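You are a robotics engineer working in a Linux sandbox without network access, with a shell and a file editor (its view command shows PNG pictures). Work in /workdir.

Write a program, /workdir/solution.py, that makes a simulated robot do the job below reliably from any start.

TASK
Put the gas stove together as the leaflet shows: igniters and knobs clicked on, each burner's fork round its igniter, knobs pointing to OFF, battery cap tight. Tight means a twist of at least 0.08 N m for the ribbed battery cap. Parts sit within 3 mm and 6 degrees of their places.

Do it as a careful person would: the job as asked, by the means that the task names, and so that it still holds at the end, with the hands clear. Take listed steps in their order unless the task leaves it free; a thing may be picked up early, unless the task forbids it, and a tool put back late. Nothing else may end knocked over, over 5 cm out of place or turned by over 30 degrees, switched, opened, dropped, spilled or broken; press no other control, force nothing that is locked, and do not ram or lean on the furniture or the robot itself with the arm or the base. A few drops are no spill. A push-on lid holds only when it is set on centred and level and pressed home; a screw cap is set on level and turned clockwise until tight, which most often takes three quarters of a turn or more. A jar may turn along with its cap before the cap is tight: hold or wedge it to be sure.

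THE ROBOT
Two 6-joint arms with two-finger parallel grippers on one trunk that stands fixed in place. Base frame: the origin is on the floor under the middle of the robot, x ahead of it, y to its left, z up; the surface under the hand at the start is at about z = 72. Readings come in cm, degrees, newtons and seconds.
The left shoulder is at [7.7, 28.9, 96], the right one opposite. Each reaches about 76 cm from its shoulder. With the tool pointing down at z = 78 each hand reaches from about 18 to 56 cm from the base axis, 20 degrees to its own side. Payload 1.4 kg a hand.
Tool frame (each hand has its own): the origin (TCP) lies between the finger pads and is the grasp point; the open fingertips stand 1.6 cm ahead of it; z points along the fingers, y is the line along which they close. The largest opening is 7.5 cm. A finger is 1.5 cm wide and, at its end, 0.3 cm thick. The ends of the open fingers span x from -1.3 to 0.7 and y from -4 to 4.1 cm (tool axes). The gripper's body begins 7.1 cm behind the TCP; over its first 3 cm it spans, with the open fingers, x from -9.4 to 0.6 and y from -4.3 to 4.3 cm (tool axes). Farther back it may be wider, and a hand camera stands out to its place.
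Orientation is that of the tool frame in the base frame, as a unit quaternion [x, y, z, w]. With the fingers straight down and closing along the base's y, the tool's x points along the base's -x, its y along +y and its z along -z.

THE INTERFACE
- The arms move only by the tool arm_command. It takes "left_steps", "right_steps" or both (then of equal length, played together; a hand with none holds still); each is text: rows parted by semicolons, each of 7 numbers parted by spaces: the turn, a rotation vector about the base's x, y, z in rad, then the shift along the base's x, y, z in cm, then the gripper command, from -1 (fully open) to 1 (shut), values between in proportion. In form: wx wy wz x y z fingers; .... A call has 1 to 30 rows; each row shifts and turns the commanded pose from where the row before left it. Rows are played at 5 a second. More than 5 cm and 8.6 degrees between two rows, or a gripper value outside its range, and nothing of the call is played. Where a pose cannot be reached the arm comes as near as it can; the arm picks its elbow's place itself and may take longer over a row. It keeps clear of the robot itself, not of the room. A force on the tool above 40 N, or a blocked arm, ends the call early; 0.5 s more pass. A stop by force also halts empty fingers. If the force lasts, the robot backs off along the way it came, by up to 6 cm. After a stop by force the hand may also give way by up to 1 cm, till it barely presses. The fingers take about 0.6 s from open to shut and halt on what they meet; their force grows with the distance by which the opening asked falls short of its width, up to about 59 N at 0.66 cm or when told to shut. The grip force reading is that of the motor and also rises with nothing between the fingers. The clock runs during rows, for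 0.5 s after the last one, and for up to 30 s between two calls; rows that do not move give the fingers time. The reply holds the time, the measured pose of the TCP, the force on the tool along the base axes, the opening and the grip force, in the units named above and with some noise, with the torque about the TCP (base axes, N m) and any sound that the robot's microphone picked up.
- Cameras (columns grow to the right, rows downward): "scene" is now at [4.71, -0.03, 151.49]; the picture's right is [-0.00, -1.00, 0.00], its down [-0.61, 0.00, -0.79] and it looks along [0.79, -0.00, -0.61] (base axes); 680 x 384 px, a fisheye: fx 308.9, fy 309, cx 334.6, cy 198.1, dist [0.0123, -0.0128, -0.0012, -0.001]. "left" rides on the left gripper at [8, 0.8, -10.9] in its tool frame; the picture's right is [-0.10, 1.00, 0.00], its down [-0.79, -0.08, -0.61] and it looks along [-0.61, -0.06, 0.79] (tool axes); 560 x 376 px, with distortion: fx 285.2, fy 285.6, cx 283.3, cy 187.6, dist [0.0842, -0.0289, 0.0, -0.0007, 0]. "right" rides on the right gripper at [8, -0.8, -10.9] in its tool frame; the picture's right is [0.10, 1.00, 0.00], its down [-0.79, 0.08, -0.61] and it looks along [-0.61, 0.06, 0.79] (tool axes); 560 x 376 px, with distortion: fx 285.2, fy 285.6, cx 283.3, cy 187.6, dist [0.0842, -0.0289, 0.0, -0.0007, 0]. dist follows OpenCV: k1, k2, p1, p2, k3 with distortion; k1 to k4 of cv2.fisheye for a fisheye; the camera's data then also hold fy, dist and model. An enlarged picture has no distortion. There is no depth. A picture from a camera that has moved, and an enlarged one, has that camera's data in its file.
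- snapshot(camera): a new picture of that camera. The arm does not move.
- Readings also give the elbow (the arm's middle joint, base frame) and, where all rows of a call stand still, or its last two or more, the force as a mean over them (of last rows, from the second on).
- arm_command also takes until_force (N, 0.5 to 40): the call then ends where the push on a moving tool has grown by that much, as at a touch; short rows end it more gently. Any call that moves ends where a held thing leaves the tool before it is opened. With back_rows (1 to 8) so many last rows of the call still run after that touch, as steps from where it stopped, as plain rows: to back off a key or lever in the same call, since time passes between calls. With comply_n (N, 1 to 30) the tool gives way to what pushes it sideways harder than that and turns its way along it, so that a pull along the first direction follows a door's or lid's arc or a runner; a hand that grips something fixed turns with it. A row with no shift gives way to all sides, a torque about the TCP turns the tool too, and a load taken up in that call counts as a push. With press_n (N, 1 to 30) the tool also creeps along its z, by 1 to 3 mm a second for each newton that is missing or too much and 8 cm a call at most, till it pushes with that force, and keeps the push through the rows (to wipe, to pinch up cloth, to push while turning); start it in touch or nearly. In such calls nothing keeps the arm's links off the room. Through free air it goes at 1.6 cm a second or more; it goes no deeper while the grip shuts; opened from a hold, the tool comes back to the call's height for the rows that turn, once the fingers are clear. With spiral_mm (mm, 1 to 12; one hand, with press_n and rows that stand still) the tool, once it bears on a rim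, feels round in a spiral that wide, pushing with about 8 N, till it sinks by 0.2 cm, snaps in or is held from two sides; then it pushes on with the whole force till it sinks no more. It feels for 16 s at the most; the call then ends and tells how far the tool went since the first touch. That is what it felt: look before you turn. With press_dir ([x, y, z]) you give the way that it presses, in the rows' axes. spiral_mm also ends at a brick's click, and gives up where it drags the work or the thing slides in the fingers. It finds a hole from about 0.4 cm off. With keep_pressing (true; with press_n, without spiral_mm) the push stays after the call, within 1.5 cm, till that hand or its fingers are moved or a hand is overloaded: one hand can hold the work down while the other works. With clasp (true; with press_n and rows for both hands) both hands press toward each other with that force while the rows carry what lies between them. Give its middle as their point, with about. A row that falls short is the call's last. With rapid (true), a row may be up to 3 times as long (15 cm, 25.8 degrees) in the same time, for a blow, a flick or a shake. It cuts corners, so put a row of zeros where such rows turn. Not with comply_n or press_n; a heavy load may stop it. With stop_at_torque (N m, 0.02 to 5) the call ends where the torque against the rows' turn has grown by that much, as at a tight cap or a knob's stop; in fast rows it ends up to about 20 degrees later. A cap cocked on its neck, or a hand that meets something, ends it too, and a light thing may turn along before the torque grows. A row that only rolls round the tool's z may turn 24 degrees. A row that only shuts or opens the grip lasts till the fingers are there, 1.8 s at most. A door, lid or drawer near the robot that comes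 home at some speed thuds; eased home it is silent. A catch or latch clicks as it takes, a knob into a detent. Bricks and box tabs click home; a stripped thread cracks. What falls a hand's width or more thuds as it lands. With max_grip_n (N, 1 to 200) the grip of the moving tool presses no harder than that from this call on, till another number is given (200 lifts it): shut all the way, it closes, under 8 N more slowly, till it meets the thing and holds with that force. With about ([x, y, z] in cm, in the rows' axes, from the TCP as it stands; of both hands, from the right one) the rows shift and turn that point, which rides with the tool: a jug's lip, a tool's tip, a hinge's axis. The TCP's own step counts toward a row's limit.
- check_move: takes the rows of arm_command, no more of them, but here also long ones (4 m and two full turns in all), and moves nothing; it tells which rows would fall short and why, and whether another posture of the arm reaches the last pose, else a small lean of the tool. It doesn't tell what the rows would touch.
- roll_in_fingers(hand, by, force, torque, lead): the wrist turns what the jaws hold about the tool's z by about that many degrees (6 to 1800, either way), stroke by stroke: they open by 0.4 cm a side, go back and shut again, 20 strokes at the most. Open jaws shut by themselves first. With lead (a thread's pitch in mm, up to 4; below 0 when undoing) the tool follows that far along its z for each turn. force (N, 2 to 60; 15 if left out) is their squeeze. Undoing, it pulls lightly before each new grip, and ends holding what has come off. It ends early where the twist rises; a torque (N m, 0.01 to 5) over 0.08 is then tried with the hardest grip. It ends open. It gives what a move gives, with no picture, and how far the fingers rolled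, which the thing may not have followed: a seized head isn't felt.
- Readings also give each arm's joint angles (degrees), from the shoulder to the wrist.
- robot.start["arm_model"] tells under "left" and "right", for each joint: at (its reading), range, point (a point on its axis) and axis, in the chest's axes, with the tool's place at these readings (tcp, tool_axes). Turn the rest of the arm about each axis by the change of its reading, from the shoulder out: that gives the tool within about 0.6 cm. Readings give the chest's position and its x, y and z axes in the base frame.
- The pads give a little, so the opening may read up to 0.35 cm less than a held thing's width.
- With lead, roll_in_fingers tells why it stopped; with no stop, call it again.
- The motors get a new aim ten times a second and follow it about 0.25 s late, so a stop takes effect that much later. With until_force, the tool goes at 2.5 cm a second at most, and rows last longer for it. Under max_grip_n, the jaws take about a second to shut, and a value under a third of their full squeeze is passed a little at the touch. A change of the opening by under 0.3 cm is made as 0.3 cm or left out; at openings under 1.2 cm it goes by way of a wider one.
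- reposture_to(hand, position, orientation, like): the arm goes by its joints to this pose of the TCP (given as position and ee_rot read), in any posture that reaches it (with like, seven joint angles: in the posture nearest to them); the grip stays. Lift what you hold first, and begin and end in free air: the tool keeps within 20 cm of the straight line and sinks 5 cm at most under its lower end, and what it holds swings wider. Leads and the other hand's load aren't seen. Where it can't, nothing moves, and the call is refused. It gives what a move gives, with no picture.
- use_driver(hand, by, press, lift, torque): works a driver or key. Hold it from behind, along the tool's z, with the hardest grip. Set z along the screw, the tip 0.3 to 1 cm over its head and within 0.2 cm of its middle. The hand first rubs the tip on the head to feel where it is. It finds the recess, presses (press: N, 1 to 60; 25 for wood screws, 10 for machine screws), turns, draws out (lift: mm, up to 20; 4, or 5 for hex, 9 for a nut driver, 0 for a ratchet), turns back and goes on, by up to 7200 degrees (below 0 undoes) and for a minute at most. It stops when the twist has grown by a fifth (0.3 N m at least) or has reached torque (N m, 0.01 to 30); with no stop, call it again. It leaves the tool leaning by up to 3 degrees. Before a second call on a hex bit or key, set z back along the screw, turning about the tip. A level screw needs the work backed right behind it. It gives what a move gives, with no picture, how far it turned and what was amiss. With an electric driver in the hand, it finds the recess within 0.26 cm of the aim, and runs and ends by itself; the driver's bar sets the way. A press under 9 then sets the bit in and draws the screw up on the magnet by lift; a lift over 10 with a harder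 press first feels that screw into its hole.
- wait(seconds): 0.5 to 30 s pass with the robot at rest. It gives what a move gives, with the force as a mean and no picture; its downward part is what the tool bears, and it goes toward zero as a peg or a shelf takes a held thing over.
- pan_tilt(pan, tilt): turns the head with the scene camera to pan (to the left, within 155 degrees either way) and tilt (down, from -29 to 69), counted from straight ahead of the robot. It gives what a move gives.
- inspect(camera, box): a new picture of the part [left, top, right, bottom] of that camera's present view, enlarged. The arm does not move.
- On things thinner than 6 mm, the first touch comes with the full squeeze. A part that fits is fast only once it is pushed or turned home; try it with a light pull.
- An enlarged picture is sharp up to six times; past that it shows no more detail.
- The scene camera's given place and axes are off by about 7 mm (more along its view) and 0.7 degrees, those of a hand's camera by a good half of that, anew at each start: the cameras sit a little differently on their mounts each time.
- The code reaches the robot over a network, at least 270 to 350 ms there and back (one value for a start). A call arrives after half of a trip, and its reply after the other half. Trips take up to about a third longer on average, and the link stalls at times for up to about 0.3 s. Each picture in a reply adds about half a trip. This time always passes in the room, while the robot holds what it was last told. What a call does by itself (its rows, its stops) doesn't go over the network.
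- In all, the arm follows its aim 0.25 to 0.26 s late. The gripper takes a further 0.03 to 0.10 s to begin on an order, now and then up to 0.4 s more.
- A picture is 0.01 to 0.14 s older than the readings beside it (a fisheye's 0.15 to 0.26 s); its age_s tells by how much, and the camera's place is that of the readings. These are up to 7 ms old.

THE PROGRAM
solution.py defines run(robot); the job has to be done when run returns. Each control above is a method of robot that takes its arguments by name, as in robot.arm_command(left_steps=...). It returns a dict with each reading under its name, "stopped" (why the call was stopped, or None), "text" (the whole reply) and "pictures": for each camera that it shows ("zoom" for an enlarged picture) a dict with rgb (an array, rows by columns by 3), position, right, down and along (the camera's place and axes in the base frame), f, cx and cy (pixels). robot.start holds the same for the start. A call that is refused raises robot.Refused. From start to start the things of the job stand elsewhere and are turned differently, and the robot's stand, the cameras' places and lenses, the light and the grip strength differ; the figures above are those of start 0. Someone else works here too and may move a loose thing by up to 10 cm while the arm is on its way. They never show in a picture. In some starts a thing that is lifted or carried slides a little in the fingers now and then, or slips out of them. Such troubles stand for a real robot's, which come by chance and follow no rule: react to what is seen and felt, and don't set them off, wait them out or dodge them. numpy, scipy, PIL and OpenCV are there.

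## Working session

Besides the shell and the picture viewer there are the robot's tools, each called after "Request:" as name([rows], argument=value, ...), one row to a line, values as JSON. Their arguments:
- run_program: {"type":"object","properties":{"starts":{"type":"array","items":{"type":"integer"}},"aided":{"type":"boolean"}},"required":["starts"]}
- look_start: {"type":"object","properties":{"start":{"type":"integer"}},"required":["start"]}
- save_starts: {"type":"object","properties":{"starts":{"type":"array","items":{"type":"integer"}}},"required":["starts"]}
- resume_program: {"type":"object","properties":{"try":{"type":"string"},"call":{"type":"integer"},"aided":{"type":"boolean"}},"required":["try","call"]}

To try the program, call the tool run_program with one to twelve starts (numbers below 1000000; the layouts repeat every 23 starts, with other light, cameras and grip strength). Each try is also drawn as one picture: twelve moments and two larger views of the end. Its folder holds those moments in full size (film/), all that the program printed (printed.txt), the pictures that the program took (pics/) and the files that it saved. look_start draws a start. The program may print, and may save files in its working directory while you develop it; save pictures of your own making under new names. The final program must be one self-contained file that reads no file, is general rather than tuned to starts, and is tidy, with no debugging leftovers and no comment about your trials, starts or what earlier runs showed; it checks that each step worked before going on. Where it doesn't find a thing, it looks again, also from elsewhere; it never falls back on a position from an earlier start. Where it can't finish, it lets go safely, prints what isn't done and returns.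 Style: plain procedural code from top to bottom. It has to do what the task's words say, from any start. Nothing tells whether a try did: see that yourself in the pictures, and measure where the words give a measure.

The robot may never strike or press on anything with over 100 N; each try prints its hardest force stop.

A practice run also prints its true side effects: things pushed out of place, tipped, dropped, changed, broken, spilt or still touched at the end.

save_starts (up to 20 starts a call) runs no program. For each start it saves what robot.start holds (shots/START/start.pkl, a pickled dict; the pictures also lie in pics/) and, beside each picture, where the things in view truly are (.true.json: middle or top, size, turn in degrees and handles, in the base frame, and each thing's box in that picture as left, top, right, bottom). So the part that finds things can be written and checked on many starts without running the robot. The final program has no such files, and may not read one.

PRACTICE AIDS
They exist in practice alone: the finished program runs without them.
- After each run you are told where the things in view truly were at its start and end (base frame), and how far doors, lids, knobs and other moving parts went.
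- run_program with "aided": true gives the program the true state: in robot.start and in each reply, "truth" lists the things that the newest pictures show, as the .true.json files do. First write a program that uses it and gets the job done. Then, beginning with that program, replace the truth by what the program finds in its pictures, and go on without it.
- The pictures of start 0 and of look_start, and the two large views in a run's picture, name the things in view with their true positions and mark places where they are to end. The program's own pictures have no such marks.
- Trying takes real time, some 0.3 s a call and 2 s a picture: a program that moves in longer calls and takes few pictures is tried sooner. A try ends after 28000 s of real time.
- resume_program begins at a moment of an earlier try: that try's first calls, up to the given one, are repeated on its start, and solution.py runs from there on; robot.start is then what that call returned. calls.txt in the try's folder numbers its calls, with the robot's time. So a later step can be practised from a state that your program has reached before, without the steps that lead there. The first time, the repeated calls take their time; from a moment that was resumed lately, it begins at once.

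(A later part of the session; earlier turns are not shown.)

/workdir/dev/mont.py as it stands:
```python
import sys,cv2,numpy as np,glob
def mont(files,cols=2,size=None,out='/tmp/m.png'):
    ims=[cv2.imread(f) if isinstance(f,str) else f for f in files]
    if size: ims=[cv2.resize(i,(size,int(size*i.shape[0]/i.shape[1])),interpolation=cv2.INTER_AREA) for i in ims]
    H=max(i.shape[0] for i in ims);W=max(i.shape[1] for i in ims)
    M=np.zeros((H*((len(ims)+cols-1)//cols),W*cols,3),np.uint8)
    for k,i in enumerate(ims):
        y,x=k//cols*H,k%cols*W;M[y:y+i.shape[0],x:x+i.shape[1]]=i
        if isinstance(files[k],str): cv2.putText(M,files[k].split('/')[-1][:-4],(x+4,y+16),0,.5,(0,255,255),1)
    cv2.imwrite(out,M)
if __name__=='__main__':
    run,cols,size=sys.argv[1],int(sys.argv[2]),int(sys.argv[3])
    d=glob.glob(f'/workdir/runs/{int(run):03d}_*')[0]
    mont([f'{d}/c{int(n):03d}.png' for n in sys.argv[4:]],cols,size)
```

```bash
cd /workdir; cat dev/harness.py dev/ed.py dev/show.py dev/calls.py dev/dry.py dev/t5.py dev/makers.py; ls runs; nproc
```

```text
import pickle, base64, time, sys
DEV = dict(n=0, log=[], level=LEVEL, t0=time.time(), shots=0)
def note(*items, level=1):
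    text = ' '.join(np.array2string(np.round(a, 2), separator=',', max_line_width=999, suppress_small=True).replace(' ', '') if isinstance(a, np.ndarray)
                    else '%.2f' % a if isinstance(a, (float, np.floating)) else str(a) for a in items)
    with open('notes.txt', 'a') as f: f.write('%d|%d %s\n' % (level, DEV['n'], text))
    if level <= DEV['level']: print(DEV['n'], text)
def keep(tag, picture, items):
    DEV['shots'] += 1
    with open('k%04d_%d.pkl' % (DEV['n'], DEV['shots']), 'wb') as f:
        pickle.dump(dict({k: v for k, v in picture.items() if k not in ('rgb', 'edges', 'colours', 'hidden')}, tag=tag, items=items, n=picture.get('n', DEV['n']),
                         hidden=cv2.imencode('.png', picture['hidden'])[1], image=cv2.imencode('.png', picture['raw'])[1]), f)
class Proxy:
    def __init__(self, robot): self.robot, self.start = robot, robot.start
    Refused = property(lambda self: self.robot.Refused)
    def __getattr__(self, name):
        def call(**k):
            r = getattr(self.robot, name)(**k); DEV['n'] += 1; DEV['last'] = r
            with open('calls.pkl', 'ab') as f: pickle.dump((DEV['n'], name, k, {a: b for a, b in r.items() if a != 'pictures'}), f)
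            for line in r['text'].split('\n'):
                if any(w in line.lower() for w in ('sound', 'click', 'thud', 'crack', 'hear')): note('HEARD', line[:150])
            return r
        return call
def checkpoint(job, label):
    state = dict(job, robot=None, arms={n: dict(a, robot=None) for n, a in job['arms'].items()}, n=DEV['n'])
    with open('state%04d.pkl' % DEV['n'], 'wb') as f: pickle.dump(state, f)
    note('== ', label, 't', round(time.time() - DEV['t0']), level=0)
def restore(robot):
    job = pickle.loads(base64.b64decode(RESUME)); job['robot'] = robot; DEV['n'] = job.pop('n')
    for a in job['arms'].values(): a['robot'] = robot
    if 'outline' not in job: job['outline'] = outline_of(job)
    return job
def report(arm, goal, tag, shot=False):
    T = tool_pose(arm) @ arm['held']['in_hand']; x = twist_of(T @ inverse(goal), goal[:3, 3]); R = turn(UP * -heading(arm, goal[:3, 3]))
    note('  ', tag, 'off', R @ x[3:], 'turn', R @ x[:3], 'F', arm['force'].round(), 'w', arm['width'], level=1)
    if shot and globals().get('SHOTS'):
        picture = picture_of(arm, arm['held']['kind'], T, 30); keep(tag, picture, [('stove', goal @ inverse(DEV['seat'])), (arm['held']['kind'], tool_pose(arm) @ arm['held']['in_hand'])])

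def wanted_step(robot, number):
    only = globals().get('ONLY')
    if isinstance(only, dict): only = only.get(KEYS.get(round(robot.start['left_position'][1] + robot.start['right_position'][0], 2)))
    return number not in globals().get('SKIP', ()) and (only is None or number in only)
def sub(name,old,new,count=1):
    import glob
    f=glob.glob('/workdir/src/%s_*.py'%name)[0] if len(name)==1 else name;s=open(f).read()
    assert old in s,('NOT FOUND',name,old[:60]);open(f,'w').write(s.replace(old,new,count))
def between(name,a,b,new):
    import glob
    f=glob.glob('/workdir/src/%s_*.py'%name)[0] if len(name)==1 else name;s=open(f).read()
    i=s.index(a);j=s.index(b,i+1) if b else len(s);open(f,'w').write(s[:i]+new+s[j:])
"""show.py RUN[_startS] cols size  n[:mode] ...   mode: c crop round items, r raw, h hidden"""
from lib import *
g=load('a','b','c','d','e')
def rundir(run): return sorted(glob.glob('/workdir/runs/%03d_%s'%(int(run.split('_')[0]),run.split('_')[1] if '_' in run else '*')))[0]
def kept(f):
    p=pickle.load(open(f,'rb'));p['raw']=cv2.imdecode(p['image'],1);p['rgb']=cv2.GaussianBlur(p['raw'].astype('float32'),(0,0),.8);p['hidden']=cv2.imdecode(p['hidden'],0);return p
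def draw(p,mode,size):
    items=[(g['SHAPES'][k],T) for k,T in p['items']];q=dict(p,rgb=p['raw'].astype('float32'))
    if 'h' in mode: q['rgb']=np.where(p['hidden'][...,None]>0,q['rgb']*.6+(90,0,0),q['rgb'])
    if 'c' in mode: return overlay(g,q,items[-1:],box=size)
    return overlay(g,q,[] if 'r' in mode else items,k=size/p['size'][0])
if __name__=='__main__':
    d=rundir(sys.argv[1]);ims=[]
    for a in sys.argv[4:]:
        n,mode=(a+':').split(':')[:2]
        for f in sorted(glob.glob(d+'/k%04d_*.pkl'%int(n))) if n.isdigit() else [f for f in sorted(glob.glob(d+'/k*.pkl')) if n in pickle.load(open(f,'rb'))['tag']]:
            p=kept(f);im=draw(p,mode,int(sys.argv[3]));cv2.putText(im,f.split('/')[-1][1:5]+' '+p['tag'],(4,16),0,.5,(0,255,255),1);ims.append(im)
    mont(ims[:24],int(sys.argv[2]))
from show import *
def calls(run):
    out={};f=open(rundir(run)+'/calls.pkl','rb')
    while True:
        try:c=pickle.load(f);out[c[0]]=c
        except EOFError:return out
if __name__=='__main__':
    C=calls(sys.argv[1])
    for n in range(int(sys.argv[2]),int(sys.argv[3])+1):
        if n not in C: continue
        _,name,k,r=C[n];h='left' if 'left_steps' in k else 'right' if 'right_steps' in k else k.get('hand')
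        if h:
            rows=np.array([[float(v) for v in x.split()] for x in k[h+'_steps'].split(';')]) if name=='arm_command' else np.zeros((1,7))
            print(n,h[0],len(rows),'sum',rows[:,3:6].sum(0).round(2),'p',r[h+'_position'],'q',np.delete(r[h+'_joint angles'],2),'F',r[h+'_wrist_force'],'T',r[h+'_wrist_torque'],r[h+'_width'],r[h+'_grasp_force'],' '.join(l for l in r['text'].split('\n') if not l.startswith(('clock','left','right','chest','head'))))
from lib import *
g=load();exec(open('/workdir/src/z_run.py').read(),g);globals().update({k:v for k,v in g.items() if not k.startswith('__')})
g['note']=lambda *a,level=0:0
L=pickle.load(open('layouts.pkl','rb'))
st=pickle.load(open('/workdir/runs/017_start0/state0039.pkl','rb'))
only=[int(a) for a in sys.argv[2].split(',')] if len(sys.argv)>2 else range(20)
for s in map(int,sys.argv[1].split(',')):
    S,th=L[s];job=dict(stove=S,things=list(th),seated=[],arms={n:dict(a,errors=a['errors']*0) for n,a in st['arms'].items()});out=[];t=time.time();job['outline']=outline_of(job)
    for n,(kind,side) in enumerate(steps()):
        seat=seat_of(kind,side);goal=S@seat;txt=f'{n}:'
        for at in range(5):
            c=[x for x in job['things'] if x['kind']==kind]
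            if not c: txt+='none';break
            thing=min(c,key=lambda x:length(x['pose'][:3,3]-goal[:3,3]))
            if n not in only: job['things']=[x for x in job['things'] if x is not thing];break
            try: p=next_move(job,thing,goal,at<2)
            except Setback: txt+='X';break
            arm,G,end,x=p['arm'],p['grasp'],p['end'],p['thing'];a,b=backward(arm['side'],x['pose']@G)[0],backward(arm['side'],end@G)[0]
            txt+=('' if x is thing else x['kind'][:3]+' ')+f"{arm['name'][0]}{180-lean_of(G):.0f}/{p['cost']:.0f}(s{a[4]-90:.0f}>s{b[4]-90:.0f})"
            job['things']=[y for y in job['things'] if y is not x]
            if not p['fetch']: break
            txt+='@%.0f,%.0f,%.0f>'%tuple((inverse(S)@end)[:3,3]);job['things'].append(dict(kind=x['kind'],pose=end))
        job['seated'].append((kind,seat))
        if n in only: out.append(txt)
    print(s,round(time.time()-t),' '.join(out),flush=True)
from lib import *
import makers
g=load('a','b','c','d','e');globals().update({k:v for k,v in g.items() if not k.startswith('__')})
N=[]
g['note']=lambda *a,level=0:N.append(a)
ALL=['rack','battery cap']+2*['drip ring','bezel','knob','pan support']+[s+k for s in('large ','small ') for k in('burner head','flame ring','burner cap')]
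for s in map(int,sys.argv[1:]):
    ps,S,L=makers.survey_pics(s);t=time.time();w=read_picture(rawpic(f'011_start{s}',4));m,T=find_stove(w);T2,q,_=fit_pose(ps[1],SHAPES['stove'],T,spread(.8,.8,3,1.2,1.2,1))
    S=upright([*T2[:2,3],72],yaw_of(T2));E=S@inverse(T2)
    for p in ps:p['pose']=E@p['pose']
    N.clear();th=find_things(ps,ALL,table_grid(S[:3,3],70,.45));t=time.time()-t
    print(s,'stove',round(m,2),round(q,2),(T[:3,3]-T2[:3,3]).round(1),'n',len(th),'t',round(t,1),'other',sorted([(round(float(a[2]),2),a[1],a[3][:2].round().tolist()) for a in N if all(length(a[3]-x['pose'][:3,3])>2.5 or x['kind']!=a[1] for x in th)])[-2:],'lowest',sorted((round(float(a[2]),2),a[1]) for a in N if a[5] and a[2]>1.1)[:3])
    print('    ',[(x['kind'],x['pose'][:2,3].round(1).tolist(),round(float(min(length(x['pose'][:2,3]-(6,y)) for y in(30,-30))),1),round(wrap(yaw_of(x['pose'])-yaw_of(S)))) for x in th if x['kind'] in('knob','battery cap')])
from lib import *
g=load('a','b','d');globals().update({k:v for k,v in g.items() if not k.startswith('__')})
def R_(*a): return [(0,0,*x) for x in a]
def stove(H=6.,W=20.38,D=13.,bu=10.,bv=3.72,rw=5.97,fo=5.55,fr=.785,fh=.445,mz=4.96,mr=1.61,mi=.95,iz=4.57,iL=3.77,iS=3.17,ir=.805,ii=.34,ku=10.,kv=-8.085,kr=1.44,kh=.75,sr=.3,br=1.035,bh=.74,fz=3.):
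    rings,walls=[(0,kv,br,H,1),(0,kv,br,H+bh,-1)],[(0,kv,br,H+.1,H+bh-.1)]
    for u,ig in ((-bu,iL),(bu,iS)):
        rings+=[(u,bv,rw,H,0),(u,bv,rw,fz,-1),(u,bv,mr,mz,0),(u,bv,mi,mz-.15,0),(u,bv-ig,ir,iz,0),(u,bv-ig,ii,iz-.1,0),(u*ku/bu,kv,kr,H+kh,-1)]
        walls+=[(u*ku/bu,kv,sr,H+.9,H+1.7)]
        for a in (-fo,fo):
            for b in (-fo,fo): rings+=[(u+a,bv+b,fr,H,1),(u+a,bv+b,fr,H+fh,-1)];walls+=[(u+a,bv+b,fr,H+.05,H+fh-.05)]
    z=H-.1;lines=[((W,-12,z),(W,12,z),-1),((19,D,z),(-19,D,z),-1),((-W,12,z),(-W,-12,z),-1)]
    return make_shape('cream',24,6.,[(0,0),(9.2,0),(9.2,6),(rw,6),(rw,3),(mr,3),(mr,mz),(1.1,mz),(1.1,3),(0,3)],[([(-W,0),(W,0),(W,6),(-W,6)],5,0,-8)],rings,walls,lines,360,((-bu,bv),(bu,bv)))
def flame(r,ri,h=1.3):
    return make_shape('brass',2.8,h,[(ri,0),(r,0),(r,h),(ri,h)],rings=R_((r,h,0),(ri,h,0),(r,0,1),(ri,0,-1)),walls=R_((r,0,h)))
def cap(r,z0,z1):
    return make_shape('black',2.8,1.5,[(0,0),(r-.9,0),(r-.9,z0),(r,z0),(r,z1),(0,1.5)],rings=R_((r,z1,0),(r,z0,0)),walls=R_((r,z0,z1)))
def bezel(r,ri,h=.8):
    return make_shape('grey',2.3,h,[(ri,0),(r,0),(r,h),(ri,h)],rings=R_((r,h,0),(ri,h,0)))
def drip(r,rc,ri,h,zi):
    return make_shape('grey',6.8,1.8,[(ri,0),(ri+.5,0),(r-.5,h-.15),(r,h-.15),(r,h),(rc,h),(ri,zi)],rings=R_((r,h,0),(rc,h,0),(ri,zi,0)))
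def head(r,z1,rc,zc,rci,rb,fl,fi,fo,zt=2.8,z0=1.3):
    L=[]
    for s in (1,-1):
        P=[(s*fi,-r+.1,z1),(s*fi,-fl,z1),(s*fo,-fl,z1),(s*fo,-r+.3,z1)];L+=[(a,b,0) for a,b in zip(P,P[1:])]
    return make_shape('grey',3,2.8,[(rb,0),(1.5,0),(1.5,z0),(r,z0),(r,z1),(rc,z1),(rc,zc),(rc-.15,zt),(rci,zt),(rci,z1),(rb,z1)],[([(r-.3,z0),(fl,z0),(fl,z1),(r-.3,z1)],(fo-fi)/2,-90,s*(fo+fi)/2) for s in (1,-1)],R_((r,z1,0),(rc,z1,1),(rci,zt,0),(rb,z1,0)),lines=L,period=360)
def knob(r,hb,fl,ft,sw,sl,z1,z2,h=2.6):
    L=[]
    P=[(-fl,hb),(-fl,h),(fl,h),(fl,hb)]
    for s in (1,-1):
        L+=[((s*ft,a[0],a[1]),(s*ft,b[0],b[1]),0) for a,b in zip(P,P[1:])]+[((-ft,s*fl,h),(ft,s*fl,h),0)]
    return make_shape('black',1.8,2.6,[(0,0),(r,0),(r,hb),(0,hb)],[([(-fl,.5),(-fl,h),(fl,h),(fl,.5)],ft,90,0)],R_((r,0,0),(r,hb,0)),R_((r,0,hb)),L,period=180)
def bcap(r,rt,z1,h=2.6):
    return make_shape('black',1.4,2.6,[(0,0),(r,0),(r,z1),(rt,h),(0,h)],rings=R_((r,0,0),(r,z1,0),(rt,h,0)),walls=R_((r,0,z1)))
def tube(r,ri,h=4.):
    return make_shape('brass',.9,h,[(ri,0),(r,0),(r,h),(ri,h)],rings=R_((r,h,-1),(ri,h,0),(r,0,1)),walls=R_((r,0,h)))
def battery(r,zc,h):
    return make_shape('brass',.7,5,[(0,0),(r,0),(r,h),(0,h)],rings=R_((r,h,0),(r,zc,1),(r,0,1)),walls=R_((r,0,h)))
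def survey_pics(s):
    run=f'011_start{s}';d,L=rlog(run);T=[t for t in L[3][3]['truth'] if 'gas stove' in t['name']][0];yaw=T['yaw']
    S=upright(np.array([*T['centre'][:2],72])+turn(UP*yaw)@[-1.15,0,0],yaw);ps=[read_picture(rawpic(run,n)) for n in (5,6,7)]
    return ps,S,L
def plate_lines(P,half,yaw,closed=False):
    R=turn(UP*yaw);L=[((a[0],s*half,a[1]),(b[0],s*half,b[1])) for a,b in zip(P,P[1:]) for s in (1,-1)]+[((a,-half,z),(a,half,z)) for a,z in P[1:-1]]
    return [(R@a,R@b,0) for a,b in L]
def knob(r,hb,fl,ft,sw,sl,z1,z2,s0,h=2.6):
    P=[(-fl,hb),(-fl,h),(fl,h),(fl,hb)];L=plate_lines(P,ft,90)
    for s in (sw,-sw): L+=[((s,-sl,h+.01),(s,-s0,h+.01),None),((s,-fl-.03,z1),(s,-fl-.03,z2),None)]
    L+=[((-sw,-s0,h+.01),(sw,-s0,h+.01),None)]
    return make_shape('black',1.8,2.6,[(0,0),(r,0),(r,hb),(0,hb)],[([(-fl,.5),(-fl,h),(fl,h),(fl,.5)],ft,90,0)],R_((r,0,0),(r,hb,0)),R_((r,0,hb)),L,period=360)
def support(ro,ri,z0,z1,pi,pt,za,zb,po,pn,fr,fo=7.849,h=4.9):
    P=[(po,z1),(po,h),(pi,h),(pi,za),(pn,zb),(pn,z1)];L=[];pl=[];W=[];Rg=R_((ro,z0,0),(ro,z1,0),(ri,z0,0),(ri,z1,0))
    for y in (45,135,225,315):
        L+=plate_lines(P,pt,y);pl+=[(P,pt,y,0),([(fo-.3,0),(fo+.3,0),(fo+.3,z1),(fo-.3,z1)],.3,y,0)];x,v=fo*np.cos(np.radians(y)),fo*np.sin(np.radians(y));W.append((x,v,fr,.3,z0))
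    return make_shape('black',6.5,4.9,[(ri,z0),(ro,z0),(ro,z1),(ri,z1)],pl,Rg,W,L,period=90)
def igniter(r,z1,rt,z2,z0=.8,rp=.28,h=4.8):
    return make_shape('white',.5,h,[(0,0),(rp,0),(rp,z0),(r,z0),(r,z1),(rt,z2),(.1,z2),(.1,h),(0,h)],rings=R_((r,z0,1),(rt,z2,-1)),walls=R_((r,z0,z1),(.09,z2+.1,h)))
def rack(a,b,h):
    P=[(-a,-b),(a,-b),(a,b),(-a,b),(-a,-b)]
    return make_shape('brass',11,1.8,plates=[([(-a,0),(a,0),(a,h),(-a,h)],b,0,0)],lines=[((*p,z),(*q,z),s) for p,q in zip(P,P[1:]) for z,s in ((0,1),(h,-1))],period=180)
002_start1
003_start0
004_start0
005_start0
006_start0
007_start0
008_start0
009_start0
009_start5
010_start0
011_start0
011_start1
011_start10
011_start2
011_start3
011_start4
011_start5
011_start6
011_start7
011_start8
012_start0
013_start0
014_start0
015_start0
016_start0
017_start0
018_start0
019_start0
020_start0
020_start1
020_start3
020_start8
021_start0
021_start1
021_start3
021_start8
2
```

View /workdir/start0/pics/000_scene.png

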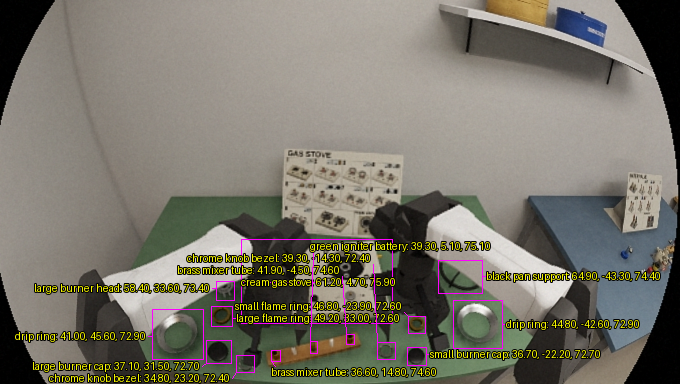

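```bash
cd /workdir; cat runs/021_start0/notes.txt | grep -v '^[34]|' | cut -c1-220 | tail -n +20; ls runs/021_start0 | head -30
```

```text
2|13 sighting large burner head 1.42 [59.56,34.28,71.99] -178.15 False
2|13 sighting small burner cap 1.26 [78.56,-31.69,71.99] 9.41 False
2|13 sighting small burner head 1.22 [39.06,-13.64,71.99] -4.50 False
2|13 sighting small burner cap 1.21 [70.37,36.22,71.99] -2.11 False
2|13 sighting small burner cap 1.16 [37.26,-21.79,72.] 3.34 False
2|13 sighting small burner head 1.15 [39.09,-13.64,71.97] -90.52 False
2|13 sighting large burner cap 1.13 [36.62,-21.72,71.97] 7.20 False
2|13 sighting small burner cap 1.09 [68.71,-28.77,71.99] 5.38 False
2|13 sighting small burner head 1.06 [34.57,22.97,71.99] 1.09 False
2|13 sighting small burner cap 1.04 [70.38,36.12,71.99] -5.40 False
2|13 sighting large burner head 1.02 [57.59,-28.18,72.] 116.61 False
2|13 sighting small burner head 0.99 [86.61,16.84,72.01] -12.65 False
2|13 sighting small burner head 0.96 [59.42,34.19,72.03] 60.31 False
2|13 sighting bezel 0.93 [59.13,-28.37,71.99] -1.79 False
2|13 sighting small burner head 0.89 [81.67,-20.16,71.94] -175.74 False
2|13 sighting small burner head 0.89 [48.48,23.65,71.98] 5.72 False
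2|13 sighting large burner head 0.86 [82.53,-19.77,71.94] 39.91 False
2|13 sighting large burner head 0.85 [86.,16.15,71.99] -14.39 False
2|13 sighting small burner head 0.85 [81.69,-20.16,71.94] -175.12 False
2|13 sighting large burner head 0.83 [106.34,52.13,71.92] -3.84 False
2|13 sighting large burner head 0.82 [107.79,58.32,72.] -29.90 False
2|13 sighting large burner cap 0.81 [77.82,-33.42,71.99] 2.63 False
2|13 sighting large burner cap 0.78 [70.31,35.29,71.96] -1.17 False
2|13 sighting small burner cap 0.73 [37.14,32.28,72.05] -4.43 False
2|13 sighting large burner cap 0.71 [68.45,-30.22,72.02] 3.89 False
2|13 sighting large burner cap 0.70 [70.19,37.71,72.02] -5.92 False
2|13 sighting large burner head 0.68 [82.89,-18.72,72.] 78.33 False
2|13 sighting large burner head 0.55 [106.52,-50.82,71.91] -177.31 False
2|13 sighting battery cap 1.89 [77.94,-31.99,72.01] -3.15 True
2|13 sighting knob 1.80 [70.26,36.65,72.] -120.63 True
2|13 sighting knob 1.76 [68.51,-29.07,72.01] -67.60 True
2|13 sighting knob 1.74 [70.25,36.64,72.03] -121.41 False
2|13 sighting battery cap 1.14 [70.01,36.27,71.99] 2.77 False
2|13 sighting battery cap 1.10 [68.4,-28.66,71.97] 1.31 False
2|13 sighting battery cap 1.06 [70.04,36.27,72.] -7.69 False
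2|13 sighting knob 0.66 [78.25,-32.31,71.99] 129.20 False
1|15 calibrate 0.95 [0.5,1.75,-0.36,-0.09,-0.21,-0.34]
1|17 calibrate 0.93 [0.09,-0.13,0.34,0.15,0.05,0.16]
1|19 calibrate 0.94 [-0.35,0.1,-0.54,-0.3,-0.49,-0.04]
1|21 calibrate 0.95 [-0.03,-0.02,0.01,-0.,0.,-0.03]
1|23 calibrate 0.92 [0.32,0.13,-0.13,0.19,0.02,-0.28]
1|25 calibrate 0.93 [-0.02,0.11,-0.,0.04,0.04,0.07]
1|25 errors [0.05,-1.06,-0.08,0.33,0.31,0.64,-0.1,-0.,0.86,-1.17,-0.11,0.47,0.06,-0.28,-0.03,0.06,0.01,-0.05,0.7,0.02,0.65]
1|28 calibrate 0.98 [2.74,-2.63,-1.12,-0.28,0.45,0.18]
1|30 calibrate 0.96 [0.08,-0.17,-0.42,0.16,-0.11,0.16]
1|32 calibrate 0.98 [0.43,0.23,0.26,-0.32,0.42,-0.06]
1|34 calibrate 0.99 [0.01,-0.05,0.05,-0.01,0.06,0.02]
1|36 calibrate 0.94 [-0.34,-0.1,0.02,0.13,-0.05,-0.07]
1|38 calibrate 0.94 [0.05,0.01,-0.02,0.14,-0.05,0.08]
1|38 errors [-0.56,-0.75,0.52,1.86,0.28,0.11,0.01,0.06,0.61,3.35,0.28,-0.71,-0.,0.1,-0.01,0.06,-0.,-0.05,0.38,-0.24,0.85]
0|39 ==  14 battery 0 t 210
1|39 plan battery False 20.24 left 20.00
1|41 thing battery 0.83 [-0.03,-0.1,-3.5,0.57,-1.83,-0.02] 0.56
1|43 thing battery 0.85 [-0.06,-0.03,1.31,-0.13,-0.25,0.01] 0.57
2|44 settled 1 off 0.08 dz 0.15 turn [0.56,-0.4,1.56]
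1|44 down [-0.43,0.58,-1.56,0.01,0.13,-0.15] [-0.2,0.5,0.2]
1|46 gripped 1.33 [-1.08,-0.24,-1.24,-0.12,-0.08,-0.12] nib 3.25
1|49 held 0.92 [0.07,0.29,-0.03,0.02,-0.01,-0.]
1|50 stove 0.95 [0.,0.04,-0.09,-0.04,-0.12,-0.] [0.52,0.68,0.61,0.18,0.19,0.23]
2|53 settled 2 off 0.06 dz -0.06 turn [-0.,-0.12,0.1]
1|53    aimed off [0.27,0.01,4.46] turn [-0.05,-0.63,-0.1] F [4.,-1.,-1.] w 1.33
1|56 stove 0.94 [0.07,0.1,-0.11,-0.04,-0.13,-0.01] [0.48,0.6,0.54,0.17,0.14,0.2]
1|56    entered off [-0.,0.01,2.88] turn [-0.1,0.6,-0.1] F [1.,-1.,2.] w 1.33
1|58    lowered off [-0.02,-0.01,0.76] turn [-0.1,0.47,-0.16] F [-1.,1.,5.] w 1.33
1|63 stove 0.94 [-0.03,-0.09,-0.06,0.04,-0.12,0.16] [0.48,0.59,0.55,0.17,0.15,0.21]
1|64 seated battery 0.77 [0.26,0.06,-0.06,-0.03,0.04,0.09]
0|64 ==  16 knob 1 t 302
1|64 plan knob False 70.28 right 30.00
1|67 thing knob 0.78 [-0.12,-0.09,-3.48,0.47,-0.05,0.07] 0.08
1|69 thing knob 0.74 [-0.12,-0.09,-0.14,0.09,0.05,0.11] 0.19
2|79 settled 9 off 0.10 dz -0.29 turn [-0.89,-0.12,-0.25]
1|79 down [0.74,-0.66,0.19,0.42,0.05,1.04] [-10.6,0.4,1.3]
1|81 gripped 1.02 [0.68,0.77,-0.01,0.66,0.05,0.48] nib 1.79
1|84 held 0.18 [-1.17,0.24,-1.08,0.03,0.03,-0.03]
1|85 stove 0.93 [-0.2,-0.26,-0.27,0.16,-0.21,-0.02] [0.31,0.58,0.47,0.22,0.13,0.16]
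2|89 settled 3 off 0.05 dz 0.14 turn [-0.38,-0.55,-0.03]
1|89    aimed off [0.14,0.05,1.36] turn [0.61,-0.18,0.03] F [1.,1.,-0.] w 1.02
1|92 stove 0.96 [-0.17,-0.08,-0.17,0.12,-0.2,-0.13] [0.33,0.57,0.57,0.22,0.16,0.15]
1|92    entered off [-0.16,0.03,0.47] turn [0.49,0.84,-0.01] F [-4.,-2.,4.] w 1.02
1|94    pushed 16 off [-0.07,0.05,0.65] turn [0.5,0.6,0.06] F [0.,2.,3.] w 1.02
1|96    pushed 20 off [-0.07,0.,0.65] turn [0.38,0.53,-0.08] F [-0.,1.,3.] w 1.02
1|98    pushed 24 off [-0.06,0.02,0.66] turn [0.32,0.4,-0.08] F [1.,0.,2.] w 1.02
1|100    pushed 28 off [-0.06,0.07,0.62] turn [0.41,0.35,-0.05] F [-2.,-1.,2.] w 1.02
1|102    pushed 32 off [-0.06,-0.02,0.66] turn [0.32,0.4,-0.08] F [-4.,-2.,2.] w 1.02
1|104 STOP stopped in row 8 (right hand): the arm was blocked; the commanded pose is now the measured one
1|104    pushed 36 off [-0.16,0.23,0.45] turn [0.52,0.46,0.2] F [-3.,-3.,4.] w 1.02
1|110 stove 0.91 [-0.08,-0.31,-0.06,0.13,-0.07,0.07] [0.37,0.65,0.57,0.23,0.17,0.17]
1|111 seated knob 0.43 [1.54,0.95,3.24,-0.06,0.03,0.54]
0|111 ==  17 battery cap 0 t 487
1|111 plan battery cap True 70.18 right 56.00
1|113 thing battery cap 0.55 [0.16,0.38,-0.72,0.41,0.07,0.17] 0.18
1|115 thing battery cap 0.72 [-0.19,-0.23,3.51,0.03,-0.02,0.01] 0.19
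2|124 settled 9 off 0.01 dz 0.20 turn [-0.49,0.17,3.45]
1|124 down [0.49,-0.01,-3.45,-0.04,0.04,-0.2] [-0.2,0.1,-0.9]
1|126 gripped 2.92 [-2.59,-0.07,-2.34,-0.29,-0.04,-0.17] nib 1.27
0|132 ==  fetched t 562
1|132 plan battery cap False 20.17 left 20.00
1|136 thing battery cap 0.55 [-0.22,0.06,0.81,0.18,0.06,0.01] 6.22
1|138 thing battery cap 0.70 [0.21,-0.06,0.16,0.06,0.25,0.] 6.22
2|148 settled 9 off 1.35 dz -0.83 turn [-5.73,1.2,1.03]
1|148 down [7.67,-1.53,-0.51,0.23,-0.88,0.53] [-1.5,1.6,-0.2]
1|150 gripped 2.86 [6.33,-1.47,-3.1,0.82,0.76,0.46] nib 1.61
1|153 held 0.65 [0.33,-0.77,-0.25,-0.06,-0.02,-0.13]
1|154 stove 0.94 [0.07,0.05,-0.29,-0.03,-0.17,0.04] [0.48,0.68,0.64,0.21,0.17,0.24]
2|165 settled 9 off 0.07 dz -0.11 turn [-3.4,-1.,-0.56]
1|165    aimed off [-0.05,-0.08,1.04] turn [2.64,2.17,0.51] F [3.,-0.,-0.] w 2.82
1|168 stove 0.94 [0.24,0.12,-0.25,-0.08,-0.16,-0.09] [0.57,0.69,0.87,0.24,0.22,0.26]
1|168    entered off [0.07,0.09,0.68] turn [3.29,2.68,0.5] F [-4.,2.,6.] w 2.82
2|181 settled 9 off 0.37 dz 0.04 turn [-4.48,2.21,-0.06]
1|181    aimed off [-0.12,-0.,1.31] turn [5.08,-0.73,0.18] F [-6.,5.,-0.] w 2.79
1|184 stove 0.94 [0.27,0.13,-0.18,-0.09,-0.15,-0.07] [0.52,0.68,0.96,0.27,0.24,0.26]
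1|184    entered off [-0.32,0.07,0.62] turn [5.94,0.31,0.07] F [-5.,4.,6.] w 2.86
2|187 settled 0 off 0.05 dz 0.01 turn [-1.06,0.31,-0.27]
1|187    aimed off [0.35,-0.01,1.33] turn [1.05,-0.45,0.27] F [-2.,1.,1.] w 2.86
1|190 stove 0.92 [0.29,0.14,-0.12,-0.05,-0.15,-0.09] [0.51,0.65,0.77,0.24,0.19,0.24]
1|190    entered off [0.36,-0.23,0.72] turn [1.42,-0.01,0.07] F [-6.,4.,7.] w 2.82
1|192    lowered off [0.4,-0.26,0.72] turn [2.21,-0.31,0.04] F [1.,-1.,7.] w 2.82
0|193 ==  before screw t 775
2|206 settled 9 off 0.13 dz 0.27 turn [-6.24,4.17,-0.54]
1|208 stroke from [2.78,-0.13,2.35,-1.62,8.89,0.57] 3.16 [-0.04,0.01,-0.06]
1|209 stroke 0 4 lag [1.67,-1.18,0.71,-0.19,0.17,-0.44] [0.02,-0.05,0.1] [1.6,-1.4,1.4] 2.92
2|214 settled 1 off 0.09 dz 0.04 turn [-1.27,1.09,-0.55]
1|216 stroke from [0.58,-0.47,1.33,-0.95,2.5,0.53] 2.65 [-0.02,0.11,-0.03]
1|217 stroke 1 4 lag [1.78,-1.71,0.98,0.03,0.16,-0.05] [0.04,-0.03,0.08] [5.7,-3.6,4.2] 2.58
1|219 STOP stopped in row 1 (left hand): the held thing left the tool; the commanded pose is now the measured one
0|219 SETBACK stopped in row 1 (left hand): the held thing left the tool; the commanded pose is now the measured one
0|224 ==  end t 882
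calls.pkl
calls.txt
film
film.png
k0013_1.pkl
k0013_2.pkl
k0013_3.pkl
k0015_4.pkl
k0017_5.pkl
k0019_6.pkl
k0021_7.pkl
k0023_8.pkl
k0025_9.pkl
k0028_10.pkl
k0030_11.pkl
k0032_12.pkl
k0034_13.pkl
k0036_14.pkl
k0038_15.pkl
k0041_16.pkl
k0043_17.pkl
k0049_18.pkl
k0050_19.pkl
k0054_20.pkl
k0056_21.pkl
k0057_22.pkl
k0059_23.pkl
k0063_24.pkl
k0064_25.pkl
k0067_26.pkl
```

```bash
cd /workdir; cat runs/021_start8/notes.txt | grep -v '^[34]|' | cut -c1-220 | tail -n +20; cat dev/lib.py
```

```text
2|13 sighting large burner head 1.42 [57.88,35.92,71.98] -112.93 False
2|13 sighting small burner head 1.26 [35.97,25.31,71.99] -84.12 False
2|13 sighting small burner head 1.24 [34.13,-10.61,71.98] 177.97 False
2|13 sighting small burner cap 1.23 [77.73,-32.24,72.] 9.54 False
2|13 sighting small burner head 1.23 [34.17,-10.57,71.97] -119.15 False
2|13 sighting small burner cap 1.17 [71.3,36.15,72.01] -2.79 False
2|13 sighting small burner head 1.16 [35.94,25.31,71.98] -92.23 False
2|13 sighting small burner cap 1.14 [71.27,36.07,72.03] -14.01 False
2|13 sighting large burner head 1.14 [56.04,-27.,71.99] -68.08 False
2|13 sighting large burner cap 1.13 [37.85,-21.61,71.95] -3.05 False
2|13 sighting small burner cap 1.13 [65.83,-20.44,71.97] 2.68 False
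2|13 sighting small burner cap 1.01 [65.76,-21.21,72.03] -9.35 False
2|13 sighting large burner head 1.01 [80.88,22.95,71.98] -11.34 False
2|13 sighting bezel 0.97 [57.,-28.19,71.98] -3.21 False
2|13 sighting small burner head 0.92 [80.73,23.73,71.98] -16.21 False
2|13 sighting large burner cap 0.90 [65.34,-19.45,71.98] 0.13 False
2|13 sighting small burner head 0.86 [57.66,35.77,72.06] 52.06 False
2|13 sighting small burner head 0.85 [80.71,23.63,71.96] -20.25 False
2|13 sighting small burner cap 0.83 [35.37,35.17,72.04] 3.28 False
2|13 sighting large burner cap 0.83 [77.1,-33.9,71.98] -1.28 False
2|13 sighting large burner head 0.81 [104.93,50.45,71.92] -0.09 False
2|13 sighting large burner head 0.78 [81.3,23.91,71.99] -49.59 False
2|13 sighting small burner head 0.77 [84.08,-13.65,71.96] -152.96 False
2|13 sighting large burner head 0.72 [83.32,1.07,72.01] -23.36 False
2|13 sighting large burner cap 0.66 [71.39,35.14,71.98] 3.70 False
2|13 sighting large burner head 0.56 [84.57,-12.21,71.99] 80.22 False
2|13 sighting large burner head 0.54 [84.57,-12.13,71.99] 74.30 False
2|13 sighting large burner cap 0.48 [71.44,35.06,71.98] -0.76 False
2|13 sighting battery cap 1.93 [77.19,-32.49,72.] -0.06 True
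2|13 sighting knob 1.89 [65.89,-20.8,71.99] -25.99 True
2|13 sighting knob 1.82 [71.15,36.54,72.01] -115.33 True
2|13 sighting knob 1.73 [71.18,36.55,72.01] -115.17 False
2|13 sighting knob 1.17 [65.92,-20.83,72.01] -17.24 False
2|13 sighting battery cap 1.17 [65.64,-20.45,72.01] 1.12 False
2|13 sighting battery cap 1.13 [70.96,36.15,72.] -6.06 False
2|13 sighting battery cap 1.08 [65.45,-20.35,71.99] 15.97 False
2|13 sighting battery cap 1.07 [70.98,36.16,71.98] -3.52 False
2|13 sighting knob 0.47 [77.71,-32.47,71.99] -5.05 False
1|15 calibrate 0.97 [-2.18,-1.53,0.35,1.08,-1.06,0.15]
1|17 calibrate 0.94 [0.05,-0.27,0.02,0.03,0.2,0.04]
1|19 calibrate 0.96 [-0.17,0.25,-0.27,-0.13,-0.17,-0.07]
1|21 calibrate 0.96 [-0.05,-0.15,0.13,0.03,0.05,0.05]
1|23 calibrate 0.96 [0.28,0.02,-0.08,0.04,-0.07,-0.12]
1|25 calibrate 0.90 [0.04,-0.11,-0.01,-0.,0.04,0.05]
1|25 errors [-0.16,-0.56,-0.36,0.12,0.14,0.25,0.04,-0.03,0.73,2.21,1.46,-0.38,-0.22,0.13,0.,0.01,0.,-0.01,0.62,-0.02,0.34]
1|28 calibrate 0.94 [2.01,0.41,-0.87,1.27,-0.63,-0.05]
1|30 calibrate 0.88 [0.18,-0.24,0.03,0.16,-0.19,0.21]
1|32 calibrate 0.95 [0.15,0.22,0.12,-0.14,0.15,-0.08]
1|34 calibrate 0.96 [0.04,0.05,0.09,-0.07,0.05,0.03]
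1|36 calibrate 0.91 [-0.17,0.09,0.02,-0.,-0.01,-0.08]
1|38 calibrate 0.88 [0.02,0.03,-0.,0.01,-0.04,0.05]
1|38 errors [-0.19,-0.6,0.08,-0.71,1.1,0.06,0.27,-0.06,0.22,1.19,1.23,-0.9,0.16,-0.02,-0.03,0.03,0.,-0.02,0.62,-0.1,0.67]
0|39 ==  2 mixer tube -1 t 210
1|39 plan mixer tube False 21.68 left 20.00
1|41 thing mixer tube 0.91 [-0.04,0.19,-4.46,0.14,0.61,-0.02] 0.57
1|43 thing mixer tube 0.94 [0.28,0.31,0.92,-0.01,-0.01,-0.04] 0.52
2|44 settled 1 off 0.10 dz -0.06 turn [0.61,0.22,0.93]
1|44 down [-0.64,-0.31,-0.93,-0.06,-0.03,0.05] [0.1,0.1,1.2]
1|46 gripped 1.68 [-0.73,0.55,-0.73,-0.01,0.05,0.1] nib 2.39
1|49 held 0.99 [-0.11,0.41,0.04,-0.08,0.02,-0.03]
1|50 stove 0.96 [0.09,0.01,0.12,0.22,0.02,0.06] [0.29,0.61,0.35,0.14,0.08,0.12]
2|53 settled 2 off 0.04 dz 0.15 turn [0.08,-0.11,0.]
1|53    aimed off [0.12,0.03,2.4] turn [-0.1,-0.38,-0.] F [-2.,0.,-0.] w 1.68
1|56 stove 0.95 [0.08,0.13,0.07,0.17,0.02,-0.02] [0.29,0.63,0.37,0.14,0.07,0.11]
1|56    entered off [-0.03,0.01,1.2] turn [0.09,0.42,0.08] F [-1.,1.,2.] w 1.68
1|58    lowered off [0.06,0.03,-0.1] turn [0.07,0.25,0.19] F [5.,-1.,6.] w 1.68
1|63 stove 0.95 [-0.03,-0.1,0.08,0.25,-0.04,0.27] [0.29,0.6,0.35,0.14,0.07,0.12]
1|64 seated mixer tube 0.90 [-1.6,0.71,0.01,-0.03,-0.05,-0.06]
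0|64 ==  6 large burner head -1 t 298
1|64 plan large burner head False 64.98 left 30.00
1|66 thing large burner head 0.73 [-0.4,-0.12,-2.16,0.08,-0.15,0.04] 0.02
1|68 thing large burner head 0.25 [-0.02,0.12,0.21,-0.02,0.02,0.27] 0.29
2|78 settled 9 off 0.19 dz -0.46 turn [1.73,-0.46,-0.33]
1|79 down [-1.46,-0.43,0.32,0.15,0.15,0.81] [-6.9,-1.4,6.7]
1|80 STOP stopped in row 1 (left hand): the held thing left the tool; the commanded pose is now the measured one
0|80 SETBACK stopped in row 1 (left hand): the held thing left the tool; the commanded pose is now the measured one
0|85 ==  8 large flame ring -1 t 369
1|85 plan large flame ring False 26.43 left 25.00
1|87 thing large flame ring 0.72 [-0.08,0.21,-3.14,-0.04,-0.09,0.02] 0.03
1|89 thing large flame ring 0.74 [-0.03,0.06,-0.24,-0.05,0.04,-0.02] 0.01
2|90 settled 1 off 0.06 dz 0.01 turn [-0.5,0.1,-0.43]
1|91 down [0.35,0.11,0.36,-0.05,0.,-0.04] [-1.7,0.9,5.2]
1|93 gripped 5.50 [0.37,-0.08,0.2,-0.07,0.15,-0.07] nib -0.09
1|96 held 0.62 [0.6,-0.16,-0.28,0.06,0.01,-0.01]
1|97 stove 0.94 [0.1,-0.01,0.21,0.18,0.11,0.04] [0.3,0.67,0.36,0.15,0.08,0.11]
2|101 settled 3 off 0.06 dz 0.01 turn [-0.49,-0.04,-0.14]
1|101    aimed off [0.22,-0.,1.09] turn [0.46,-0.47,0.14] F [-2.,-0.,-2.] w 5.50
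1|104 stove 0.94 [0.11,0.02,-0.04,0.1,-0.1,-0.01] [0.3,0.63,0.39,0.14,0.07,0.11]
1|104    entered off [-0.44,0.18,-0.77] turn [0.64,1.74,0.32] F [-2.,0.,1.] w 5.50
1|109 stove 0.97 [0.03,-0.13,0.01,0.16,-0.09,0.27] [0.31,0.64,0.37,0.15,0.08,0.12]
1|110 seated large flame ring 0.24 [-1.2,0.56,-0.03,-0.17,0.05,1.16]
0|110 ==  10 large burner cap -1 t 461
1|110 plan large burner cap False 32.09 left 25.00
1|112 thing large burner cap 0.82 [-0.18,0.58,-0.34,-0.15,-0.21,0.08] 0.09
1|114 thing large burner cap 0.76 [0.2,-0.14,0.09,-0.03,-0.15,0.02] 0.10
2|115 settled 1 off 0.08 dz 0.05 turn [0.37,-0.1,0.29]
1|116 down [-0.44,0.22,-0.12,-0.11,0.12,-0.03] [-1.1,-0.5,6.3]
1|118 gripped 5.80 [-0.22,-0.39,-0.22,-0.14,-0.16,-0.11] nib -0.16
1|121 held 0.85 [0.13,-0.38,-0.07,0.03,0.02,0.03]
1|122 stove 0.95 [0.05,-0.,0.08,0.15,0.04,0.05] [0.31,0.68,0.36,0.15,0.09,0.12]
2|129 settled 6 off 0.05 dz -0.00 turn [-0.51,0.09,-0.29]
1|129    aimed off [0.11,0.02,1.1] turn [0.51,-0.61,0.29] F [-3.,1.,-2.] w 5.80
1|132 stove 0.95 [0.06,0.06,0.04,0.12,-0.02,0.01] [0.3,0.66,0.38,0.14,0.07,0.11]
1|132    entered off [-0.41,0.07,-0.67] turn [0.6,1.27,0.34] F [0.,0.,0.] w 5.80
1|137 stove 0.97 [0.04,-0.12,0.04,0.14,-0.05,0.26] [0.31,0.64,0.37,0.15,0.09,0.13]
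1|138 seated large burner cap 0.59 [-0.76,-2.12,-0.05,-0.,-0.15,-1.4]
0|138 ==  end t 554
import glob,pickle,json,sys,time
def load(*names):
    g={}
    for f in sorted(glob.glob('/workdir/src/[a-y]_*.py')):
        if not names or f.split('/')[-1][0] in names: exec(compile(open(f).read(),f,'exec'),g)
    return g
import cv2,numpy as np
from mont import mont
_L={}
def rlog(run):
    if run not in _L:
        d=glob.glob(f'/workdir/runs/{run:03d}_*' if isinstance(run,int) else f'/workdir/runs/{run}')[0];_L[run]=(d,pickle.load(open(d+'/log.pkl','rb')))
    return _L[run]
def rawpic(run,n):
    d,L=rlog(run);c=dict(L[n-1][3]['cam']);c['rgb']=cv2.imread(f'{d}/c{n:03d}.png')[...,::-1].copy();c['state']=L[n-1][3]['state'];c['which']=L[n-1][2]['camera'];return c
def overlay(g,pic,items,k=2,box=None,gam=.75):
    im=(255*(np.clip(pic['rgb'][...,::-1],0,255)/255.)**gam).astype('uint8').copy();allp=[]
    for it in items:
        P=g['visible_edges'](pic,it[0],it[1],it[2] if len(it)>2 else ())[0];u=g['project'](pic,P);allp.append(u[g['in_view'](pic,u)])
    u=np.vstack(allp) if allp else np.zeros((0,2));x0=y0=0
    if box and len(u):
        c=(u.min(0)+u.max(0))/2;s=int((u.max(0)-u.min(0)).max()*.6+8);x0,y0=int(c[0])-s,int(c[1])-s
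        im=cv2.copyMakeBorder(im,900,900,900,900,0)[y0+900:y0+900+2*s,x0+900:x0+900+2*s];k=box/(2*s)
    im=cv2.resize(im,None,fx=k,fy=k,interpolation=cv2.INTER_CUBIC)
    for a in u: cv2.circle(im,tuple(((a-(x0,y0)+.5)*k-.5).round().astype(int).tolist()),1,(255,0,255),-1)
    return im
def dimfit(g,maker,par,free,views,prior={},reaches=(5,4,3,2.5,2.5),sig=.15):
    """views: [pic,T,doubt,others]; joint fit of dims and poses"""
    ap,tw,pr,inv=g['apply'],g['twist'],g['project'],g['inverse'];par0=dict(par);T0=[v[1] for v in views];nf=len(free);x=np.zeros(nf+6*len(views));x[:nf]=[par[k] for k in free]
    ob=g['blocked'];orr=g['raster']
    def alled(sh,eye):
        g['blocked']=lambda s,p,e,sense=1:np.zeros(len(p),bool);r=g['edges'](sh,eye);g['blocked']=ob;return r
    for reach in reaches:
        pp={**par,**dict(zip(free,x))};sh=maker(**pp);g['raster']=lambda p:None;shs=[maker(**{**pp,f:pp[f]+1e-6}) for f in free];g['raster']=orr;Js=[];rs=[]
        for k,(pic,_,doubt,oth) in enumerate(views):
            piv=ap(T0[k],[0,0,sh['height']/2]);xs=x[nf+6*k:nf+6*k+6];T=tw(xs,piv)@T0[k];eye=ap(inv(T),pic['pose'][:3,3]);P,D=alled(sh,eye)
            V=ap(inv(T),g['visible_edges'](pic,sh,T,oth)[0]);vis=(np.abs(P[:,None]-V[None]).sum(2).min(1)<1e-6)
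            uv,nv=g['normals'](pic,ap(T,P),D@T[:3,:3].T);z=np.clip(pic['focus'][0]/600,1,1.6);off,ok=g['find_edges'](pic,uv,nv,reach*z);ok&=vis
            J=np.zeros((ok.sum(),len(x)))
            for j,s in enumerate(shs):
                P2=alled(s,eye)[0]
                if len(P2)==len(P): J[:,j]=((pr(pic,ap(T,P2))-uv)*nv).sum(1)[ok]/1e-6
            for j in range(6): J[:,nf+6*k+j]=((pr(pic,ap(tw(xs+1e-4*np.eye(6)[j],piv)@T0[k],P))-uv)*nv).sum(1)[ok]/1e-4
            Js.append(J/z);rs.append(-off[ok]/z)
        J=np.vstack(Js);r0=np.concatenate(rs);dx=np.zeros(len(x));W=np.zeros((len(x),len(x)));m=np.zeros(len(x))
        for j,f in enumerate(free): m[j],s=prior.get(f,(par0[f],sig));W[j,j]=1/s**2
        for k,v in enumerate(views): W[nf+6*k:nf+6*k+6,nf+6*k:nf+6*k+6]=np.linalg.inv(v[2])
        for it in range(5):
            r=r0+J@dx;w=1/(1+(r/(reach*.25))**2);A=J.T@(J*w[:,None])+W;dx-=np.linalg.solve(A,J.T@(w*r)+W@(x+dx-m))
        x+=dx
    par.update({f:float(v) for f,v in zip(free,x)});sd=np.sqrt(np.diag(np.linalg.inv(A)));sh=maker(**par)
    for k,v in enumerate(views): v[1]=tw(x[nf+6*k:nf+6*k+6],ap(T0[k],[0,0,sh['height']/2]))@T0[k]
    print('  rms',[round(float(np.median(np.abs(a))*1.48),2) if len(a) else None for a in rs][:14],' '.join('%s=%.3f(%.0f)'%(f,par[f],sd[j]*1000) for j,f in enumerate(free)))
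    return x[nf:].reshape(-1,6)
```

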